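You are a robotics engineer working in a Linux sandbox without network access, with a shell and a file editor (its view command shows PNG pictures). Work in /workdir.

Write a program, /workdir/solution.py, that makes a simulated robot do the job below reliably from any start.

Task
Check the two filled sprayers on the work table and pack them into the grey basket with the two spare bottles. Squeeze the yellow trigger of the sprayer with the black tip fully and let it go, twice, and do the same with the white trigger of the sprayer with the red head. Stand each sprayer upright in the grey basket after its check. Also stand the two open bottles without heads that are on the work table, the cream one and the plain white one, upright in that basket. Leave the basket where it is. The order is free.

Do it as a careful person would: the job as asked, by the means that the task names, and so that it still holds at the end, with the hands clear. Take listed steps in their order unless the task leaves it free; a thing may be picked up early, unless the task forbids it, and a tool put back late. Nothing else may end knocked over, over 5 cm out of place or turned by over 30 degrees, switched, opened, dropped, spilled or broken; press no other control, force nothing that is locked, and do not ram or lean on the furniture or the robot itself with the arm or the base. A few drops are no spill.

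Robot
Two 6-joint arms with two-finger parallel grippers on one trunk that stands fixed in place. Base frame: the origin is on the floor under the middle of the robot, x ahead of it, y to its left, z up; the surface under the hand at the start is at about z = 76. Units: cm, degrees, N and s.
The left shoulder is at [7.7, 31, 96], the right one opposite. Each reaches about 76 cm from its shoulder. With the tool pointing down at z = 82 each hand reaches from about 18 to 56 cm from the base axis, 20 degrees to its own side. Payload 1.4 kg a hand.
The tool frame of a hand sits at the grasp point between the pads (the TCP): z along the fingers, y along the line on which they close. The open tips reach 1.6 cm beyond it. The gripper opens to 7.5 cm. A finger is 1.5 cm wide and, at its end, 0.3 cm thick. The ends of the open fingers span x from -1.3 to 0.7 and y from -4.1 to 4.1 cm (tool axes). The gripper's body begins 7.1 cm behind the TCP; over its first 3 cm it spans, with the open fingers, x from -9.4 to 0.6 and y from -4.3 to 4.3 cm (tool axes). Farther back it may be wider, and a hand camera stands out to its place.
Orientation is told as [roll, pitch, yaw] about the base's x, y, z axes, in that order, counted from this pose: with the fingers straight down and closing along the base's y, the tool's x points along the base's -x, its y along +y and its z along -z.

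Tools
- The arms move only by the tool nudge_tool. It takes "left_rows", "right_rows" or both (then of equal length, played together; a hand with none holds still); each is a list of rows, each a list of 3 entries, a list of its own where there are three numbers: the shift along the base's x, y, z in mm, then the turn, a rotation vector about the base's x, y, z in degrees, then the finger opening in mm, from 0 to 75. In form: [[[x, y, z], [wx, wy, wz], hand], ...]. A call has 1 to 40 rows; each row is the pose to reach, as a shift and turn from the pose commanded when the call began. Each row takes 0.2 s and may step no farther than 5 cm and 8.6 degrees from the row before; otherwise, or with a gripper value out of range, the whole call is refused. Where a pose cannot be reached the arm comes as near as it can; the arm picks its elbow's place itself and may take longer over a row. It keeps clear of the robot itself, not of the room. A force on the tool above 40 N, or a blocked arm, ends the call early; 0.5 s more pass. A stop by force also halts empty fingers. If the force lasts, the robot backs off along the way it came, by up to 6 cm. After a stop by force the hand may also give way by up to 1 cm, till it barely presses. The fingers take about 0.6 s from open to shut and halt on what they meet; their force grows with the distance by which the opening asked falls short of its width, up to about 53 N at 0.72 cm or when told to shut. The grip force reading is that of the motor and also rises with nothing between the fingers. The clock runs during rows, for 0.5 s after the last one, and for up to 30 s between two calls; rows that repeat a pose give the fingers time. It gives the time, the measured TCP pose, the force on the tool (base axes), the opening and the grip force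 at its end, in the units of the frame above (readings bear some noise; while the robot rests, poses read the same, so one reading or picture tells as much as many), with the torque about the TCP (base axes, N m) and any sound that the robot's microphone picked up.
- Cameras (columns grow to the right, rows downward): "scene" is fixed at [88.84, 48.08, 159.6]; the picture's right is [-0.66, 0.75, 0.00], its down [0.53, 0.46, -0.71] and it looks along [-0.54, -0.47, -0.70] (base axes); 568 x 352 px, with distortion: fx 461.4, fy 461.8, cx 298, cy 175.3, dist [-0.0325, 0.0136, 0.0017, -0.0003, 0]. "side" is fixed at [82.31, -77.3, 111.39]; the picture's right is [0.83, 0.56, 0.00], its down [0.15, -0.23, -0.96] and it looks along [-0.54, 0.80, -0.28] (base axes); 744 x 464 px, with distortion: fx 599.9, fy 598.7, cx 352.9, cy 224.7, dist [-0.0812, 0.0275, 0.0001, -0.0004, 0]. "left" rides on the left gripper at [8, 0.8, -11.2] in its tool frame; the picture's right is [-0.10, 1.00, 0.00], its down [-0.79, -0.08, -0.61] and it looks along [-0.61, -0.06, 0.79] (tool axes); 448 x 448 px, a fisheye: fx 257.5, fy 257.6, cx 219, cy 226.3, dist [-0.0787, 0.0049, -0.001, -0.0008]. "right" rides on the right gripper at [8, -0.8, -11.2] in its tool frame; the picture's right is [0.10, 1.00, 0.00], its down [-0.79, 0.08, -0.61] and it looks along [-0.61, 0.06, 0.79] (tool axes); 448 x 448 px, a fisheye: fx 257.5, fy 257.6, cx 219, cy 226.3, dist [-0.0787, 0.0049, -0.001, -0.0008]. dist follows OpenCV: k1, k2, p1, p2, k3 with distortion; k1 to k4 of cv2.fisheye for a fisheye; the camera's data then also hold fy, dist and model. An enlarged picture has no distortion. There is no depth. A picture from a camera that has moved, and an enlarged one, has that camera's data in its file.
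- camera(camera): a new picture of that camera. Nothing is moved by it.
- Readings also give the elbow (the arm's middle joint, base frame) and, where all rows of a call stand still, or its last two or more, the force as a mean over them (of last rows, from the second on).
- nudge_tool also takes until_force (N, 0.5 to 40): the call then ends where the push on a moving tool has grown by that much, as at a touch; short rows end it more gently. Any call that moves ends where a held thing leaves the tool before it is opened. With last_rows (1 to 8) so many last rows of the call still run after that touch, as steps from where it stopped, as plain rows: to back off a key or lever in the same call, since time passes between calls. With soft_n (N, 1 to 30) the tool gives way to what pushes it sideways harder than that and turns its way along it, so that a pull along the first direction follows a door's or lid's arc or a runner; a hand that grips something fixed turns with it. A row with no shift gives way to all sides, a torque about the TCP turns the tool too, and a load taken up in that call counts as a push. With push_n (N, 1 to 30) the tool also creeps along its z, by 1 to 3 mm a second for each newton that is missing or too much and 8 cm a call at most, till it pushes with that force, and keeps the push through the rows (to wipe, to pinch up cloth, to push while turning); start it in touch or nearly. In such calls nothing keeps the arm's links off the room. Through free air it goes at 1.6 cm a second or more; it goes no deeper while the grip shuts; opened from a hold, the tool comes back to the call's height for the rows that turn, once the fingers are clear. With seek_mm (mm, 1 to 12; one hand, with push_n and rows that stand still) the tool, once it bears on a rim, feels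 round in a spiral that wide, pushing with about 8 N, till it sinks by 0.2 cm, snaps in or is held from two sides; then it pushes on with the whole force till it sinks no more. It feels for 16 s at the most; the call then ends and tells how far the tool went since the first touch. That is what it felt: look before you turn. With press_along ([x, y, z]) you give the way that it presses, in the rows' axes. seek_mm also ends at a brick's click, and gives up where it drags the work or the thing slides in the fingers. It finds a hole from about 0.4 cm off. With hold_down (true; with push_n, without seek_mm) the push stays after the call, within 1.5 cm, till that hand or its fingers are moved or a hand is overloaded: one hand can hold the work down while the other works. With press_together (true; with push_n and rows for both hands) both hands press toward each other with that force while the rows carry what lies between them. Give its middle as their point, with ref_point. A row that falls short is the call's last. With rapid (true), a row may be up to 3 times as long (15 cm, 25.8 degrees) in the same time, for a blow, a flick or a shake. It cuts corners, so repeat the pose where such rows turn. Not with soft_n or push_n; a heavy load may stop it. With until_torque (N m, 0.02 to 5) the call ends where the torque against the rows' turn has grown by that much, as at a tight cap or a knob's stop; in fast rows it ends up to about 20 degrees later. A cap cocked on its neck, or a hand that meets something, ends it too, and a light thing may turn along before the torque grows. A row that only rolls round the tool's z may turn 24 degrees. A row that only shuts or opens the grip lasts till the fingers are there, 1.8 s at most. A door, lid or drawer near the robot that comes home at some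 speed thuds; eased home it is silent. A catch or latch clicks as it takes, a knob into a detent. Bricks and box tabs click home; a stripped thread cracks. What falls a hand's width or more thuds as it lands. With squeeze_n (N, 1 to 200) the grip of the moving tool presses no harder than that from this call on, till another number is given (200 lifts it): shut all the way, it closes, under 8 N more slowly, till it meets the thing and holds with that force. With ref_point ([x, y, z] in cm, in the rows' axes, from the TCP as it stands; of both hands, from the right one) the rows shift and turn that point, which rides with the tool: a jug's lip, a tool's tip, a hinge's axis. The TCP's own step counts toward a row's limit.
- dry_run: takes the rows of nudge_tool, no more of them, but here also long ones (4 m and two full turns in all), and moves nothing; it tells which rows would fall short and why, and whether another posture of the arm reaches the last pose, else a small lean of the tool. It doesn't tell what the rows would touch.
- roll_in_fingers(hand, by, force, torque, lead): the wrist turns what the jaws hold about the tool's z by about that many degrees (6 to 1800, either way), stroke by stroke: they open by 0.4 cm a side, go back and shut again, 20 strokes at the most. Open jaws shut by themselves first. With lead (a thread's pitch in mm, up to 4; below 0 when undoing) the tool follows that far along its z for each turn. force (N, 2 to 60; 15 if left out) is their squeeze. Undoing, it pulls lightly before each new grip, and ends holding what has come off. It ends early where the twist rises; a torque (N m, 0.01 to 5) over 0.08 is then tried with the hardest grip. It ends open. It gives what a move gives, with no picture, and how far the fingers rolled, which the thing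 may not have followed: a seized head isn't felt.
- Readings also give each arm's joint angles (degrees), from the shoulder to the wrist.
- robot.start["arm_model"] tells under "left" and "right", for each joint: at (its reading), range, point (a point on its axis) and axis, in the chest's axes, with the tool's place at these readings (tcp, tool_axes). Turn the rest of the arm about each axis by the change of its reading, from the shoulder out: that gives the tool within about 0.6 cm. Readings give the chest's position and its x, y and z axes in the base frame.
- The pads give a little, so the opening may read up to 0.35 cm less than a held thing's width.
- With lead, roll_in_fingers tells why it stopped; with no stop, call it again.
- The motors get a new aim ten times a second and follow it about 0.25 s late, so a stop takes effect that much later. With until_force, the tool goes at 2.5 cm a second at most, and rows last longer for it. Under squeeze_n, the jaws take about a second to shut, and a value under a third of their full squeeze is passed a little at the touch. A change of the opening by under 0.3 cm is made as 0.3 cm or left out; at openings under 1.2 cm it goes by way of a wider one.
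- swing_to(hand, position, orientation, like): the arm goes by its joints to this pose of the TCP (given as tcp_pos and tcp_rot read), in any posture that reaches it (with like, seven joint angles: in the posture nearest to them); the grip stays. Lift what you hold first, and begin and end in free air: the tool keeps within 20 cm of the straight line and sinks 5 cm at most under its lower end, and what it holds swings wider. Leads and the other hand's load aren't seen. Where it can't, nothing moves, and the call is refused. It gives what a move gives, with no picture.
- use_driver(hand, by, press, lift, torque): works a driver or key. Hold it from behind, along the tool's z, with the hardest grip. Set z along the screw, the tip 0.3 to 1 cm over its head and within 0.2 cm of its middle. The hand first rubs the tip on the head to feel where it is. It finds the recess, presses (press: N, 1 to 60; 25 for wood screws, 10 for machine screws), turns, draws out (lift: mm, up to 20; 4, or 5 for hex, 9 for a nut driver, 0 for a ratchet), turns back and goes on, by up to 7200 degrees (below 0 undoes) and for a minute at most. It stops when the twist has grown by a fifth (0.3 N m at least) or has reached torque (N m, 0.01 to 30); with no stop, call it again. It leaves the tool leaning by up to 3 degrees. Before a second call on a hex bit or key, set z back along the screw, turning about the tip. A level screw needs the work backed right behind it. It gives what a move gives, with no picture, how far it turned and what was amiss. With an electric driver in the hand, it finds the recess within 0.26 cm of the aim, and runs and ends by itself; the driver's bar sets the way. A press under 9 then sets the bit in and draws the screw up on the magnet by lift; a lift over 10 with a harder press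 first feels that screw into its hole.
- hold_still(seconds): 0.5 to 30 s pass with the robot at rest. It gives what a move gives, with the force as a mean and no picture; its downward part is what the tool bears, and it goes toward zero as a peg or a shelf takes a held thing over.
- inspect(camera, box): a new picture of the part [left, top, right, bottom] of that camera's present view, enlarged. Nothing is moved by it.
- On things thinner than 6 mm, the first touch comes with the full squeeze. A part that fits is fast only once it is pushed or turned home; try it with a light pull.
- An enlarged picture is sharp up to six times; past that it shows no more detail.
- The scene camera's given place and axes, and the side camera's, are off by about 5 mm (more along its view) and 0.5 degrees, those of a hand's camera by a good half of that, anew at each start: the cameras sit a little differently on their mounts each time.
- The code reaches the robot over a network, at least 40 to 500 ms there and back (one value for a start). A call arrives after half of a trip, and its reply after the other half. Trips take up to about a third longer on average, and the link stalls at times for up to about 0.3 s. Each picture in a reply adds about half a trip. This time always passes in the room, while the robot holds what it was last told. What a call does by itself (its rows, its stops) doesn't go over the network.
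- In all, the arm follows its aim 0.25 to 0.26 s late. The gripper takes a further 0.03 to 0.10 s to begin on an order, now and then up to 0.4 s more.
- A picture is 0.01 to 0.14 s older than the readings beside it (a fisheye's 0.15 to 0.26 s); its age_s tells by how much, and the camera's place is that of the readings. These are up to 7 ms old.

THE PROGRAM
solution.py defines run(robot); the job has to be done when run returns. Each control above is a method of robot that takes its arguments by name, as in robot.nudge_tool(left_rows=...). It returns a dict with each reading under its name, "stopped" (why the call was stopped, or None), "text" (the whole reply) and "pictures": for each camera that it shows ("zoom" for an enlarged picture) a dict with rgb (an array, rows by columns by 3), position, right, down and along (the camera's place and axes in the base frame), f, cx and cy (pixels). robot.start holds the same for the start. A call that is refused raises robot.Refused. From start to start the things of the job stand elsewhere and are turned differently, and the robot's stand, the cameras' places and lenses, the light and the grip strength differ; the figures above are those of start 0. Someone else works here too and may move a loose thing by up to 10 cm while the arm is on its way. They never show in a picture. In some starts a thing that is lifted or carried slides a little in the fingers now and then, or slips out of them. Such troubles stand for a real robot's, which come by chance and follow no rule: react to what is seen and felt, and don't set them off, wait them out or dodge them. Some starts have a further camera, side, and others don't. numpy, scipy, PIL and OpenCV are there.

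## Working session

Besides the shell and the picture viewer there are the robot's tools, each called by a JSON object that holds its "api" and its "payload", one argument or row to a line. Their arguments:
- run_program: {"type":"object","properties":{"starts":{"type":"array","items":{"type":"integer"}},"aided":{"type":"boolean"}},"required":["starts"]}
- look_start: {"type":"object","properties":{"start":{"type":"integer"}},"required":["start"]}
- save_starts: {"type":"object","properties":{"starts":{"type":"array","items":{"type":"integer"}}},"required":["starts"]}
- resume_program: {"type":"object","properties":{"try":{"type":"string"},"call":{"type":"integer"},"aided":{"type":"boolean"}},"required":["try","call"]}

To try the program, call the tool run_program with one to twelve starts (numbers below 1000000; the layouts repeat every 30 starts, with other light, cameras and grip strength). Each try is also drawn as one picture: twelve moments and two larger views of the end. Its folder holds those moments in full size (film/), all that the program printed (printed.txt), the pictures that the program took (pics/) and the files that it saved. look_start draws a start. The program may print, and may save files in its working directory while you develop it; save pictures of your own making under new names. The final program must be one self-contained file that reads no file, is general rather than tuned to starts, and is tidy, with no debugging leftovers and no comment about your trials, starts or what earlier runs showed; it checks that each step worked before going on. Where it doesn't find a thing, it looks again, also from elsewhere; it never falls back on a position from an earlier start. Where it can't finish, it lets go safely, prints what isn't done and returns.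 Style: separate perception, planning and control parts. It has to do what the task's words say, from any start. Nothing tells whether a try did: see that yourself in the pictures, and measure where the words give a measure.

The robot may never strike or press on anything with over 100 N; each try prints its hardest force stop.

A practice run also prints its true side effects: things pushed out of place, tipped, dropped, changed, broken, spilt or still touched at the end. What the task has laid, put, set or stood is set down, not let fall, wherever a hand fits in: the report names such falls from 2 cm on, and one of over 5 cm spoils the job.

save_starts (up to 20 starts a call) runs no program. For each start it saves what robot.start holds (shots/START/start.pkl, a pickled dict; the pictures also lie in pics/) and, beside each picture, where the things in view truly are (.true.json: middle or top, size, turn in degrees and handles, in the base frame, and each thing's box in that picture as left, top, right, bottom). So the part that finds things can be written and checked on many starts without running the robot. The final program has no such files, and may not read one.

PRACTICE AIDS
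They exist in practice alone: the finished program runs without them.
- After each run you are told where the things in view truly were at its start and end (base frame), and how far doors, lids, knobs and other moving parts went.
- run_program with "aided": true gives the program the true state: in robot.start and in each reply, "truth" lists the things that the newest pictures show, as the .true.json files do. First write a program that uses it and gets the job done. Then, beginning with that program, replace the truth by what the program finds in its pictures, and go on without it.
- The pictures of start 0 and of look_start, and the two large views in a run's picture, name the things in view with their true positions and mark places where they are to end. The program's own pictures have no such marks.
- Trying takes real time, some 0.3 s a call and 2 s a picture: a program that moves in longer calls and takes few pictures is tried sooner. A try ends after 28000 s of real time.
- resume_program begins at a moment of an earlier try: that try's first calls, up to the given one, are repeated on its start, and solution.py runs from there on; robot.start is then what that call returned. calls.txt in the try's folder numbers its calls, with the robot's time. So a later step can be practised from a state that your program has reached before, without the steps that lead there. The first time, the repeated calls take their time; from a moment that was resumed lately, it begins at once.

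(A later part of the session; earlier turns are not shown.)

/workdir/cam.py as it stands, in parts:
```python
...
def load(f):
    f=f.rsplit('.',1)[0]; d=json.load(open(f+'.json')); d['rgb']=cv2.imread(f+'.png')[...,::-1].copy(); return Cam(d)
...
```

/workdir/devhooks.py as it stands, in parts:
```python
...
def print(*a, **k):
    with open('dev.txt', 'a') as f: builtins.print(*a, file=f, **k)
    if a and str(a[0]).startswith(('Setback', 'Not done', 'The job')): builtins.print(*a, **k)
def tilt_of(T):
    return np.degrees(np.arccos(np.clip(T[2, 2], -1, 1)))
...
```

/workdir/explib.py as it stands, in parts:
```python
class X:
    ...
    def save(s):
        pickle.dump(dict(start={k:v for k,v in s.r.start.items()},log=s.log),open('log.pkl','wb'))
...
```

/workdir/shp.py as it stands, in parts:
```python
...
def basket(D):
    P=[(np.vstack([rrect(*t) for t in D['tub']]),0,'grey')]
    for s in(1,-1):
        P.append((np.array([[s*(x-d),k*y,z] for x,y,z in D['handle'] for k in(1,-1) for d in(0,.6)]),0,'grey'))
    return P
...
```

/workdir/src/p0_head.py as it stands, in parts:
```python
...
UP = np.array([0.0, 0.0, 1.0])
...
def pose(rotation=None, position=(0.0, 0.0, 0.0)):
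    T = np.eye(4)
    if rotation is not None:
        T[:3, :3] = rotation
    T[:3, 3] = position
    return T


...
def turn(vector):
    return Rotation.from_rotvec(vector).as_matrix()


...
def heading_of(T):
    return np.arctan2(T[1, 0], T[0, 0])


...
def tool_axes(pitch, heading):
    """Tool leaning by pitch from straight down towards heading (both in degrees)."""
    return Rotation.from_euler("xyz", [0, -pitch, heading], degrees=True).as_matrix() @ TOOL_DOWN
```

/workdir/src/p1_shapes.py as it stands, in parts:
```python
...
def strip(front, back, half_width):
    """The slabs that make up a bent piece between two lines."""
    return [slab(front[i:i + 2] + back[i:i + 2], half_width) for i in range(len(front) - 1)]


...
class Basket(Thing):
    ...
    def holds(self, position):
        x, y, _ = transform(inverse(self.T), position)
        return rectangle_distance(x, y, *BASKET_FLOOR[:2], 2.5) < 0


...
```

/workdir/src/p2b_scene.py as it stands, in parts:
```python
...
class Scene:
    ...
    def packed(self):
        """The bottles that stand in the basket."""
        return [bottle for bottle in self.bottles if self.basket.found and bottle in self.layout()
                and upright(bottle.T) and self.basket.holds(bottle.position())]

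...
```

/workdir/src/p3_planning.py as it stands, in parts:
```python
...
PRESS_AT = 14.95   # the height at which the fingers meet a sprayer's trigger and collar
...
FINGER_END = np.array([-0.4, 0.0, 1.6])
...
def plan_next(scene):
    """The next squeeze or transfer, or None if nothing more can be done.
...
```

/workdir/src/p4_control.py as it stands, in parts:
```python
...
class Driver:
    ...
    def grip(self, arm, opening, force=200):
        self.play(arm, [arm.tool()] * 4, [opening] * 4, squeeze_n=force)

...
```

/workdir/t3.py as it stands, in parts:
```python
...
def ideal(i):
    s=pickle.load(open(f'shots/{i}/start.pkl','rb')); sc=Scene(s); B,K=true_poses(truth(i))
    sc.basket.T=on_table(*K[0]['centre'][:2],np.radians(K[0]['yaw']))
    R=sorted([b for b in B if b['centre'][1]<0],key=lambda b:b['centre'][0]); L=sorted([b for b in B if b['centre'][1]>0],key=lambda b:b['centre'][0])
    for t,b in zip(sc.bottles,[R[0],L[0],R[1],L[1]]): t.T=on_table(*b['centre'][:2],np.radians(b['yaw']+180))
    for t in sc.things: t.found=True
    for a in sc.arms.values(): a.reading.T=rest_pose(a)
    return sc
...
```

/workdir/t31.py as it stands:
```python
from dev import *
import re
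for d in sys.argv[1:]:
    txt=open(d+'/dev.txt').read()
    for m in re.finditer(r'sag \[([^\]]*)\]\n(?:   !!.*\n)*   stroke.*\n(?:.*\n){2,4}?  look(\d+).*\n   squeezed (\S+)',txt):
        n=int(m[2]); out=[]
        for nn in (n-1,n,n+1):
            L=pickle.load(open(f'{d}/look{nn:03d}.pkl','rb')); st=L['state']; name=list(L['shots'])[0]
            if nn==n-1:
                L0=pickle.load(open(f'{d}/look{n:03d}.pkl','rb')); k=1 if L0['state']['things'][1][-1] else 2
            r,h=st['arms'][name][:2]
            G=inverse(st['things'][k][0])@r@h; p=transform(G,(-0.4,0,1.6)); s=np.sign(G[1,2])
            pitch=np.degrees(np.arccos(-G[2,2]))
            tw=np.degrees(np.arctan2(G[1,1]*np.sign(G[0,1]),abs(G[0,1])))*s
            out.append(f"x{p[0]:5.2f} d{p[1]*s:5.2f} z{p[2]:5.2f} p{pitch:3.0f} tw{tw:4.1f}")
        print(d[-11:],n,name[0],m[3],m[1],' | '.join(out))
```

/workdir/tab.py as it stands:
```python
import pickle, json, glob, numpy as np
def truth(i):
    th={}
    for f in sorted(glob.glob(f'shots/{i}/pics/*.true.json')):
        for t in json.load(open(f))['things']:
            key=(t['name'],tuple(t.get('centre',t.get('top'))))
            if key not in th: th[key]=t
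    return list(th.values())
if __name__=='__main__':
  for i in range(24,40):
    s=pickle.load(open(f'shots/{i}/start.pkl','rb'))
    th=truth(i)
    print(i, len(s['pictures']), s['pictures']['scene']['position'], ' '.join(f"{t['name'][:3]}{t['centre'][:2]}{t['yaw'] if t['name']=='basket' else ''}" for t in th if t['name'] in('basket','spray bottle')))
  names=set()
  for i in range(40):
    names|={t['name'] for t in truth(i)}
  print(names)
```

```bash
cd /workdir; ls runs/036_start52022 | head -20; python3 - <<'EOF'
import pickle, numpy as np
from PIL import Image
from dev import *
ims=[]
for d,n in (('runs/036_start52022',28),('runs/036_start52022',42),('runs/036_start52045',49),('runs/036_start52022',13),('runs/036_start51002',28),('runs/036_start52045',63)):
    L=pickle.load(open(f'{d}/look{n:03d}.pkl','rb'))
    name=list(L['shots'])[0]
    s=L['shots'][name]
    rgb=s['rgb']
    print(type(rgb), getattr(rgb,'shape',None))
    im=Image.fromarray(rgb).crop((130,170,330,370)).resize((500,500),Image.LANCZOS)
    ims.append(im)
W=Image.new('RGB',(1500,1000))
for i,im in enumerate(ims): W.paste(im,((i%3)*500,(i//3)*500))
W.save('v.png')
EOF
```

```text
calls.txt
dev.txt
film
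film.png
look001.jpg
look001.pkl
look002.jpg
look002.pkl
look003.jpg
look003.pkl
look004.jpg
look004.pkl
look005.jpg
look005.pkl
look006.jpg
look006.pkl
look007.jpg
look007.pkl
look008.jpg
look008.pkl
<class 'numpy.ndarray'> (448, 448, 3)
<class 'numpy.ndarray'> (448, 448, 3)
<class 'numpy.ndarray'> (448, 448, 3)
<class 'numpy.ndarray'> (448, 448, 3)
<class 'numpy.ndarray'> (448, 448, 3)
<class 'numpy.ndarray'> (448, 448, 3)
```

View /workdir/v.png

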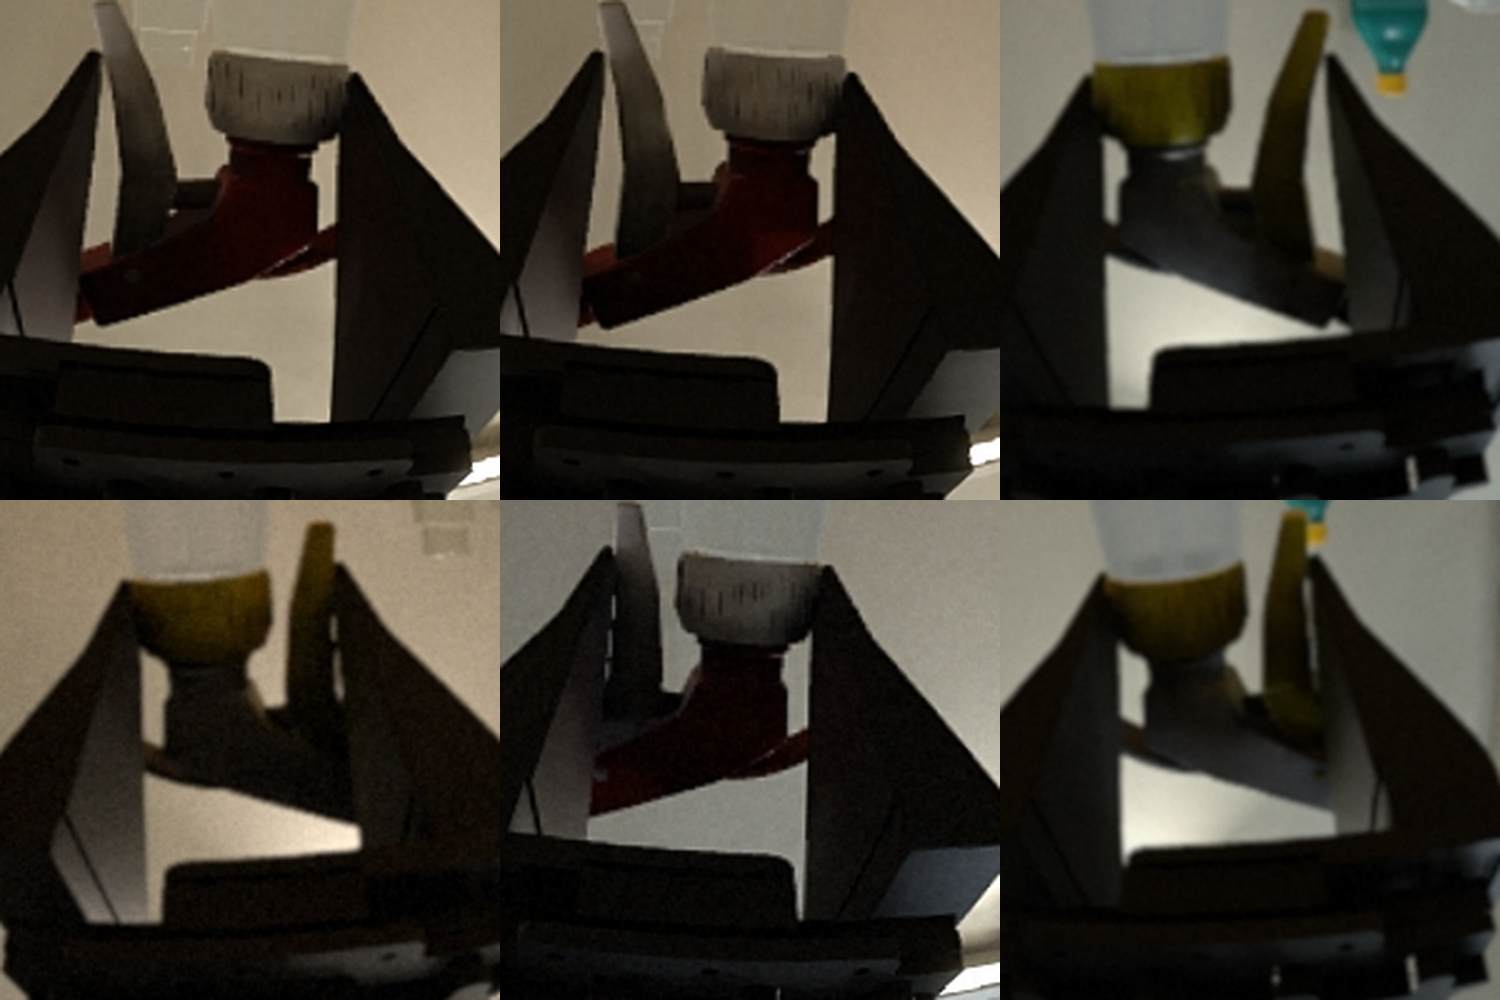

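```bash
cd /workdir; cat t20.py; nproc; cat src/p1b_arm.py
```

```text
# planner-only simulation of the whole job on ideal layouts; argv: a b shift
import os
from t3 import *
def sim(sc):
    log=[]
    for _ in range(14):
        if len(sc.packed())==4: return True,log
        m=plan_next(sc)
        if m is None: return False,log+['NOPLAN']
        b=m.bottle
        if isinstance(m,Squeeze): b.squeezes_due=0; log.append(f'sq{m.score:.1f}')
        elif not sc.basket.holds(m.target[:3,3]):
            log.append('(turn '+show(m)+way(sc,m,HOVER)+f' {np.degrees(heading_of(m.target)):.0f} +{m.target[0,3]-b.T[0,3]:.0f})'); b.T=m.target
        else:
            w=way(sc,m,OVER_RIM); log.append(show(m)+w); b.T=m.target
            if 'NO' in w: return False,log
    return False,log+['LOOP']
if __name__=='__main__':
  shift=float(sys.argv[3])
  for i in range(int(sys.argv[1]),int(sys.argv[2])):
    sc=ideal(i%30); rng=np.random.default_rng(i); what=''
    if shift:
        front=sc.sprayers[0].T[0,3]-8; right=sc.sprayers[0].T[1,3]-18
        while 1:
            t=sc.things[rng.integers(0 if os.environ.get('BASKET') else 1,5)]; a=rng.uniform(0,6.3); r=rng.uniform(4,shift)
            T=shifted(t.T,(r*np.cos(a),r*np.sin(a),0))@pose(turn(UP*np.radians(rng.uniform(-25,25))))
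            if t is sc.basket: ok=all(t.distance(b.position()+[0,0,5.6],T)>5.5 for b in sc.bottles) and transform(T,rounded_rectangle(*BASKET_WALL[0]))[:,0].min()>front-3
            else: ok=all(o.distance(T[:3,3]+[0,0,5.6])>5.5 for o in sc.things if o is not t) and T[0,3]>front+4 and T[1,3]>right+4 and T[1,3]<48
            if ok: break
        t.T=T; what=f'{t.name[-9:]}->{np.round(T[:2,3])} {np.degrees(heading_of(T)):.0f}'
    ok,log=sim(sc); print(i,'ok ' if ok else 'FAIL',what,' '.join(log),flush=True)
2


# ---------------------------------------------------------------------------
# Arms: their shape, their reach, and how far the hands are from where they are read
# ---------------------------------------------------------------------------

# Balls (x, y, z, radius) that enclose the gripper in tool axes; a finger's y counts from its pad.
FINGER_BALLS = np.array([[0.1, 0.2, 0.9, 0.8], [-0.7, 0.3, -0.7, 1.3], [-1.4, 0.5, -3.2, 2.0],
                         [-4.8, 0.5, -4.2, 1.8], [-8.0, 0.5, -4.9, 1.6]])
GRIPPER_BALLS = np.array([[x, y, -8.0, 2.8] for x in (-1.5, -4.4, -7.3) for y in (-2.3, 2.3)]
                         + [[-4.4, 0, z, 3.4] for z in (-12.0, -15.5, -19.0)]
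                         + [[1.0, 0, -12.5, 1.6], [4.5, 0, -12.5, 1.6], [8.5, 0, -12.0, 2.6]])
WRIST_IN_TOOL = np.array([-4.4, 0.0, -16.6])
UPPER_ARM, FOREARM, WRIST_LINK = 26.4, 25.22, 7.4
FOREARM_CRANK = 13.76
JOINT_LIMITS = np.array([[-120, 120], [-88, 118], [2, 175], [-88, 88], [-88, 88], [-118, 118]])
FULL_WIDTH = 7.5
PLATE_FRONT, PLATE_TOP = 16.3, 85.3   # of the plate that the arms stand on
# The usual error of each joint, then of the place and the turn of the arm's base.
USUAL_OFFSETS = np.r_[np.radians([0.4, 0.5, 0.4, 2.6, 1.8, 2.1]), [0.8] * 3, np.radians([0.4] * 3)]
HAND_PLAY = spread(0.2, 0.5)   # the hand's error beyond what these explain
GRIP_PLAY = spread((0.5, 0.15, 0.7), (2, 5, 3))   # how far a bottle may slide in the fingers


def carried(poses, balls):
    """The balls as they lie at each of many poses."""
    centres = balls[:, :3] @ np.swapaxes(poses[:, :3, :3], 1, 2) + poses[:, None, :3, 3]
    return np.concatenate([centres, np.tile(balls[:, 3:], (len(poses), 1, 1))], -1)


class Arm:
    """An arm: the tool's pose as read, the hand where it truly is, and what it holds.

    The hand's error is put down to offsets of the joints and of the arm's base,
    which are learnt from what the hand's camera sees.
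    """

    def __init__(self, name):
        self.name = name
        self.side = 1 if name == "left" else -1
        self.base = np.array([6.0, 30.0 * self.side, 96.0])
        self.reading = Frame(np.eye(4))
        self.hand = Frame(np.eye(4), self.reading)
        self.width = FULL_WIDTH
        self.load = None
        self.mishaps = []   # tool poses of steps that did not work out
        self.sightings = []
        self.offsets, self.covariance = np.zeros(12), np.eye(12)
        self.remainder = np.zeros(6)

    def tool(self):
        """The tool's true pose, as far as it is known."""
        return self.hand.world()

    def move_to(self, reading):
        self.reading.T, self.hand.T = reading, self.errors(reading[None])[0]

    def readings_for(self, tools):
        """What the arm reads when the tool truly has these poses."""
        return tools @ inverse(self.errors(tools @ inverse(self.hand.T)))

    def effects(self, readings):
        """The hand's shift and turn (tool axes) for each offset of its usual size."""
        _, points, axes = self.skeleton(readings)
        R = readings[:, :3, :3]
        places = readings[:, None, :3, 3]
        joints = np.dstack([np.cross(axes, places - points) @ R, axes @ R])
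        base_shifts = np.dstack([R, 0 * R])
        base_turns = np.dstack([np.cross(np.eye(3), places - self.base) @ R, R])
        return np.hstack([joints, base_shifts, base_turns]) * USUAL_OFFSETS[:, None]

    def errors(self, readings):
        """The hand's likeliest pose in the frame of each of readings."""
        steps = self.offsets @ self.effects(readings)
        if self.sightings:
            nearness = np.exp(-(separation(readings, self.sightings[-1][0]) / 25) ** 2)
            steps += nearness[:, None] * self.remainder
        return nudges(steps, np.zeros(3))

    def doubt(self):
        """How far the hand may be from where it is thought to be."""
        effects = self.effects(self.reading.T[None])[0]
        return np.linalg.cholesky(effects.T @ self.covariance @ effects + (1.5 * HAND_PLAY) ** 2)

    def learn(self):
        """Take the hand's present error as seen."""
        self.sightings = [(reading, error) for reading, error in self.sightings
                          if separation(reading, self.reading.T) > 8]
        self.sightings.append((self.reading.T, self.hand.step_from(np.eye(4))))
        readings, errors = map(np.array, zip(*self.sightings))
        effects = self.effects(readings)
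        weighted = np.hstack(effects @ inverse(HAND_PLAY))
        self.covariance = inverse(weighted @ weighted.T + np.eye(12))
        self.offsets = self.covariance @ weighted @ (errors @ inverse(HAND_PLAY)).ravel()
        self.remainder = errors[-1] - self.offsets @ effects[-1]

    def take(self, bottle):
        """Note that the fingers now hold bottle."""
        bottle.pivot = transform(inverse(bottle.T), self.tool()[:3, 3])
        bottle.attach(self.hand)
        self.load = bottle

    def leave(self, height):
        """Note that the load now stands upright on a surface at that height."""
        bottle, self.load = self.load, None
        T = bottle.world()
        bottle.T = on_table(*T[:2, 3], heading_of(T), height)
        bottle.parent, bottle.pivot = None, np.zeros(3)

    def bearing(self, position):
        return np.degrees(np.arctan2(position[1] - self.base[1], position[0] - self.base[0]))

    def skeleton(self, readings):
        """For many poses: the room left to the limits (cm), and a point and axis for each joint."""
        x, y, z = np.moveaxis(readings[:, :3, :3], 2, 0)
        wrist = readings[:, :3, :3] @ WRIST_IN_TOOL + readings[:, :3, 3]
        out = unit((wrist - self.base) * [1, 1, 0])
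        across = np.cross(UP, out)
        pitch = np.arctan2((z * out).sum(1), -z[:, 2])
        link = np.sin(pitch)[:, None] * out - np.cos(pitch)[:, None] * UP
        shoulder, knuckle = self.base + 2.0 * out, wrist - WRIST_LINK * link
        span = np.linalg.norm(knuckle - shoulder, axis=1)
        bend = np.arccos(np.clip((span ** 2 - UPPER_ARM ** 2 - FOREARM ** 2)
                                 / (2 * UPPER_ARM * FOREARM), -1, 1))
        lean = (np.arctan2(((knuckle - shoulder) * out).sum(1), (knuckle - shoulder)[:, 2])
                - np.arctan2(FOREARM * np.sin(bend), UPPER_ARM + FOREARM * np.cos(bend)))
        joints = np.degrees([np.arctan2(out[:, 1], out[:, 0]), lean, bend,
                             np.pi - pitch - lean - bend, np.arcsin((z * across).sum(1)),
                             np.arctan2(-(x * across).sum(1), (y * across).sum(1))]).T
        joints += [0, 0, FOREARM_CRANK, -FOREARM_CRANK, 0, 0]
        play = np.minimum(joints - JOINT_LIMITS[:, 0], JOINT_LIMITS[:, 1] - joints).min(1)
        elbow = shoulder + UPPER_ARM * (np.sin(lean)[:, None] * out + np.cos(lean)[:, None] * UP)
        return (np.minimum(play / 3, UPPER_ARM + FOREARM - span),
                np.stack([shoulder - 2.0 * out, shoulder, elbow, knuckle, wrist, wrist], 1),
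                np.stack([0 * out + UP, across, across, across, np.cross(link, across), z], 1))

    def postures(self, readings, sag=0.0):
        """For many poses as read: the room left to the limits and the links' balls.

        sag is how much higher the arm has to be sent to hold such a pose.
        """
        room, points, axes = self.skeleton(raised(readings, sag))
        _, shoulder, elbow, knuckle, wrist, _ = np.moveaxis(points - sag * UP, 1, 0)
        centres = ([shoulder + (elbow - shoulder) * k / 4 for k in range(4)]
                   + [elbow + (knuckle - elbow) * k / 4 for k in range(5)]
                   + [wrist + 4.0 * axes[:, 4]])
        return room, np.dstack([np.stack(centres, 1), np.full((len(room), len(centres)), 4.2)])

    def gripper_balls(self, tools, width):
        """For many true tool poses: the balls of the fingers, the body and, last, the camera."""
        finger = FINGER_BALLS + [0, width / 2, 0, 0]
        return carried(tools, np.vstack([finger, finger * [1, -1, 1, 1], GRIPPER_BALLS]))

    def balls(self):
        """The balls of the whole arm as it stands."""
        return np.vstack([self.postures(self.reading.T[None])[1][0],
                          self.gripper_balls(self.tool()[None], self.width)[0]])
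```

```bash
cd /workdir; cat t3.py | head -30; cat > t32.py <<'EOF'
# planner sim with other squeeze pitches
import t3, sys
from t20 import *
pitches=tuple(map(int,sys.argv[1].split(',')))
G=plan_next.__globals__
def sg():
    grips = []
    for pitch, side in itertools.product(pitches, (1, -1)):
        R = tool_axes(pitch, 90 * side)
        square = pose(R, [1.5, 0.2 * side, PRESS_AT] - R @ FINGER_END)
        grips.append(pose(turn(UP * np.radians(4 * side))) @ square)
    return np.array(grips)
G['squeeze_grips']=sg
old=G['plan_next']
for i in range(30):
    sc=ideal(i)
    log=[]
    for _ in range(14):
        if len(sc.packed())==4: break
        m=plan_next(sc)
        if m is None: log.append('NOPLAN'); break
        b=m.bottle
        if isinstance(m,Squeeze): b.squeezes_due=0; log.append(f'sq{m.score:.1f}/p{tilt_of(pose(m.grip[:3,:3]@np.diag([-1,1,-1]))):.0f}')
        elif not sc.basket.holds(m.target[:3,3]):
            log.append(f'(turn{m.score:.1f} {np.degrees(heading_of(m.target)):.0f} +{m.target[0,3]-b.T[0,3]:.0f})'); b.T=m.target
        else: log.append(f'{m.score:.1f}'); b.T=m.target
    print(i,' '.join(log),flush=True)
EOF
export OMP_NUM_THREADS=1; (python3 t32.py 72,68,64 > o1.txt 2>&1 &) ; python3 t32.py 72,70,68 > o2.txt 2>&1; sleep 8; paste -d'\n' o1.txt o2.txt
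```

```text
from dev import *
from tab import truth
def ideal(i):
    s=pickle.load(open(f'shots/{i}/start.pkl','rb')); sc=Scene(s); B,K=true_poses(truth(i))
    sc.basket.T=on_table(*K[0]['centre'][:2],np.radians(K[0]['yaw']))
    R=sorted([b for b in B if b['centre'][1]<0],key=lambda b:b['centre'][0]); L=sorted([b for b in B if b['centre'][1]>0],key=lambda b:b['centre'][0])
    for t,b in zip(sc.bottles,[R[0],L[0],R[1],L[1]]): t.T=on_table(*b['centre'][:2],np.radians(b['yaw']+180))
    for t in sc.things: t.found=True
    for a in sc.arms.values(): a.reading.T=rest_pose(a)
    return sc
def pit(g): return round(np.degrees(np.arccos(-g[2,2])))
def show(t):
    tool=t.target@t.grip
    return f"{t.arm.name[0]}{'S' if t.bottle.has_head else 'b'}{'' if not t.bottle.has_head else 't' if t.grip[0,2]>0 else 'n'} p{pit(t.grip)} {t.score:.1f}{'*' if t.start is None else ''}"
def way(sc,t,lift):
    if t.start is None: return ''
    sp=Space(sc,t.arm,sc.layout(),t.bottle); load=carried(inverse(t.grip)[None],np.vstack([BODY_BALLS,upper_balls(t.bottle)]))[0]; a=raised(t.start,HOVER)@t.grip
    t0=time.time(); p=route(sp,a,raised(t.target,lift)@t.grip,load)
    if p is None: return ' NOROUTE'
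    p=np.array([a]+list(p)); T=between(p[:-1],p[1:],np.linspace(0,1,30)).reshape(-1,4,4)
    return f'[{len(p)-1} {sp.margins(T,carried(T,load)).min():.1f}]'
if __name__=='__main__':
  for i in range(int(sys.argv[1]),int(sys.argv[2])):
    sc=ideal(i); t0=time.time(); out=[]
    for s in sc.sprayers:
        score,arm,g=plan_squeeze(sc,s); out.append(f'{s.T[0,3]:.0f},{s.T[1,3]:.0f} {score:.1f}p{pit(g)}')
        if score<1.0:
            t=plan_turn(sc,s,lambda space,P:squeeze_options(space,P).max(1)); out.append('(turn '+show(t)+way(sc,t,HOVER)+f' {np.degrees(heading_of(t.target)):.0f} +{t.target[0,3]-s.T[0,3]:.0f})'); s.T=t.target
    plan=plan_packing(sc,sc.bottles); o=[]
    for t in plan: o.append(show(t)+way(sc,t,OVER_RIM)); t.bottle.T=t.target
0 sq1.7/p68 sq1.7/p68 1.7 1.4 1.8 1.6
0 sq1.5/p70 sq1.4/p70 1.7 1.4 1.8 1.6
1 sq1.7/p68 sq1.7/p68 1.8 1.6 1.9 1.5
1 sq1.5/p70 sq1.4/p70 1.8 1.6 1.9 1.5
2 (turn1.5 90 +6) sq1.7/p68 (turn1.4 -75 +3) sq1.6/p68 1.8 1.7 1.5 1.9
2 (turn1.5 90 +6) sq1.7/p70 (turn1.3 -60 +3) sq1.9/p72 1.8 1.8 1.7 1.5
3 sq1.8/p68 sq1.8/p68 1.7 1.5 1.9 1.5
3 sq1.5/p68 sq1.5/p68 1.7 1.5 1.9 1.5
4 (turn1.4 90 +6) sq1.8/p68 (turn1.3 -45 +0) sq1.7/p72 1.8 1.8 1.9 1.5
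4 (turn1.4 90 +6) sq1.6/p70 (turn1.3 -45 +0) sq1.7/p72 1.8 1.8 1.9 1.5
5 (turn1.5 91 +6) sq1.7/p68 (turn1.2 -45 +0) sq1.4/p68 1.8 1.9 2.0 1.6
5 (turn1.5 91 +6) sq1.7/p70 (turn1.2 -45 +0) sq1.4/p70 1.8 1.9 2.0 1.6
6 (turn1.4 -75 +3) sq1.6/p68 (turn1.4 90 +6) sq1.8/p68 1.6 1.8 1.9 1.5
6 (turn1.4 -75 +6) sq1.9/p72 (turn1.4 90 +6) sq1.6/p70 1.6 1.8 1.9 1.5
7 sq1.7/p68 sq1.7/p68 1.7 1.6 1.8 1.5
7 sq1.5/p70 sq1.4/p70 1.7 1.6 1.8 1.5
8 sq1.8/p68 sq1.8/p68 1.8 1.5 1.9 1.5
8 sq1.5/p68 sq1.5/p68 1.8 1.5 1.9 1.5
9 (turn1.5 -60 +3) sq1.7/p72 (turn1.4 90 +6) sq1.7/p68 1.8 2.0 1.6 1.9
9 (turn1.5 -60 +3) sq1.7/p72 (turn1.4 90 +6) sq1.7/p70 1.8 2.0 1.6 1.9
10 (turn1.5 -75 +6) sq1.8/p72 (turn1.4 90 +6) sq1.7/p68 1.7 1.8 1.9 1.6
10 (turn1.5 -75 +6) sq1.8/p72 (turn1.4 90 +6) sq1.7/p70 1.7 1.8 1.9 1.6
11 sq1.8/p68 sq1.8/p68 1.8 1.5 1.9 1.5
11 sq1.5/p68 sq1.5/p68 1.8 1.5 1.9 1.5
12 sq2.0/p72 sq2.0/p72 1.7 1.4 1.8 (turn1.2 -75 +0) 1.5
12 sq2.0/p72 sq2.0/p72 1.7 1.4 1.8 (turn1.2 -75 +0) 1.5
13 sq2.0/p72 sq2.0/p72 1.7 1.8 1.4 (turn1.0 -75 +0) 1.6
13 sq2.0/p72 sq2.0/p72 1.7 1.8 1.4 (turn1.0 -75 +0) 1.6
14 sq1.8/p68 sq1.8/p68 1.6 1.7 1.5 1.5
14 sq1.5/p68 sq1.5/p68 1.6 1.7 1.5 1.5
15 sq1.7/p68 sq1.7/p68 1.6 1.8 1.9 1.4
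15 sq1.5/p70 sq1.4/p70 1.6 1.8 1.9 1.4
16 sq1.7/p68 sq1.7/p68 1.7 1.4 1.8 1.6
16 sq1.5/p70 sq1.4/p70 1.7 1.4 1.8 1.6
17 sq1.8/p68 sq1.8/p68 1.8 1.8 1.5 1.5
17 sq1.5/p68 sq1.5/p68 1.8 1.8 1.5 1.5
18 sq1.8/p68 sq1.8/p68 1.7 1.7 1.5 1.5
18 sq1.5/p68 sq1.5/p68 1.7 1.7 1.5 1.5
19 (turn1.4 -75 +3) sq1.6/p68 (turn1.4 90 +6) sq1.8/p68 1.7 1.6 1.9 1.5
19 (turn1.4 90 +6) sq1.6/p70 (turn1.4 -60 +3) sq1.8/p72 1.7 1.7 1.9 1.5
20 sq1.8/p68 sq1.8/p68 1.5 1.5 1.9 1.9
20 sq1.5/p68 sq1.5/p68 1.5 1.5 1.9 1.9
21 sq2.0/p72 sq1.9/p72 1.5 1.7 (turn1.1 75 +0) 1.4 1.7
21 sq2.0/p72 sq1.9/p72 1.5 1.7 (turn1.1 75 +0) 1.4 1.7
22 (turn1.5 90 +6) sq1.7/p68 (turn1.4 -75 +3) sq1.6/p68 1.8 1.7 1.9 1.5
22 (turn1.5 90 +6) sq1.7/p70 (turn1.3 -60 +3) sq1.9/p72 1.8 1.7 1.9 1.5
23 sq1.8/p68 sq1.8/p68 1.8 1.8 1.5 1.5
23 sq1.5/p68 sq1.5/p68 1.8 1.8 1.5 1.5
24 sq2.0/p72 sq2.0/p72 1.7 (turn1.0 -60 +0) 1.7 1.8 (turn1.0 60 +0) 1.7
24 sq2.0/p72 sq2.0/p72 1.7 (turn1.0 -60 +0) 1.7 1.8 (turn1.0 60 +0) 1.7
25 (turn1.4 -75 +3) sq1.6/p68 (turn1.4 90 +6) sq1.8/p68 1.8 1.6 1.9 1.5
25 (turn1.4 -75 +6) sq1.9/p72 (turn1.4 90 +6) sq1.6/p70 1.8 1.6 1.9 1.5
26 sq1.8/p68 sq1.8/p68 1.6 1.8 1.5 1.5
26 sq1.5/p68 sq1.5/p68 1.6 1.8 1.5 1.5
27 sq1.7/p68 sq1.7/p68 1.8 1.8 1.6 1.5
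27 sq1.5/p70 sq1.4/p70 1.8 1.8 1.6 1.5
28 (turn1.4 -75 +3) sq1.6/p68 (turn1.4 90 +6) sq1.8/p68 1.8 1.6 2.0 1.5
28 (turn1.4 90 +6) sq1.6/p70 (turn1.4 -60 +3) sq1.8/p72 1.8 1.7 2.0 1.5
29 (turn1.4 -75 +3) sq1.6/p68 (turn1.4 90 +6) sq1.8/p68 1.6 1.9 1.5 1.9
29 (turn1.4 -75 +6) sq1.9/p72 (turn1.4 90 +6) sq1.6/p70 1.6 1.9 1.5 1.9
```

```bash
cd /workdir; OMP_NUM_THREADS=1 python3 t31.py runs/03[1-6]_* 2>&1 | awk '{for(i=1;i<=NF;i++) if($i=="p"){p=$(i+1);break}; k=(p<66?64:(p<70?68:72)); n[k]++; if($4>5.0) s[k]++} END{for(k in n) print k,n[k],s[k]+0}'
```

```text
68 48 3
72 50 0
```

```bash
cd /workdir; export OMP_NUM_THREADS=1; for d in runs/0{28,29,30,31,32,33,34,35,36}_*; do python3 t31.py $d 2>/dev/null | sed "s|^|${d:5:3}|"; done > o3.txt; wc -l o3.txt; python3 - <<'EOF'
import re,collections
n=collections.Counter(); s=collections.defaultdict(list)
for l in open('/workdir/o3.txt'):
    w=float(l.split()[3]); p=int(re.search(r'p +(\d+)',l)[1]); k=64 if p<66.5 else 68 if p<70.5 else 72
    n[l[:3],k]+=1
    if w>4.85: print(l.strip())
print(sorted(n.items()))
EOF
```

```text
150 o3.txt
033_start20033 6 r 5.8 0.4 0.1 0.4 x 1.50 d 0.37 z15.10 p 68 tw 3.9 | x 0.98 d 0.69 z15.52 p 68 tw 3.5 | x 1.33 d 0.48 z15.60 p 68 tw 4.1
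036_start52022 28 r 5.79 0.5 0.3 0.8 x 1.47 d 0.32 z14.92 p 64 tw 4.0 | x 1.06 d 0.27 z15.08 p 63 tw 3.6 | x 1.24 d 0.76 z15.28 p 64 tw 4.1
036_start52022 42 r 5.62 0.4 0.2 0.7 x 1.40 d 0.39 z14.98 p 64 tw 4.3 | x 0.68 d 0.46 z15.23 p 64 tw 4.4 | x 1.46 d 0.76 z15.20 p 65 tw 5.0
036_start52022 63 r 4.89  0.7 -1.3  5.2 x 1.50 d 0.26 z14.85 p 64 tw 4.0 | x 0.03 d 0.64 z15.42 p 64 tw 4.3 | x 1.95 d 0.09 z14.66 p 63 tw 3.7
036_start52022 65 r 4.94  0.7 -1.2  5.2 x 1.95 d 0.09 z14.66 p 63 tw 3.7 | x-0.19 d 0.62 z15.51 p 64 tw 4.3 | x 1.97 d 0.12 z14.74 p 63 tw 4.5
036_start52045 49 l 5.54 -1.3 -0.2 -0.3 x 1.38 d 0.37 z15.04 p 65 tw 4.0 | x 0.55 d 0.37 z15.26 p 66 tw 4.4 | x 1.37 d 0.55 z15.11 p 65 tw 4.5
[(('028', 68), 12), (('028', 72), 2), (('031', 68), 6), (('031', 72), 10), (('032', 68), 4), (('032', 72), 12), (('033', 68), 19), (('033', 72), 6), (('034', 68), 14), (('034', 72), 22), (('036', 64), 11), (('036', 68), 4), (('036', 72), 28)]
```

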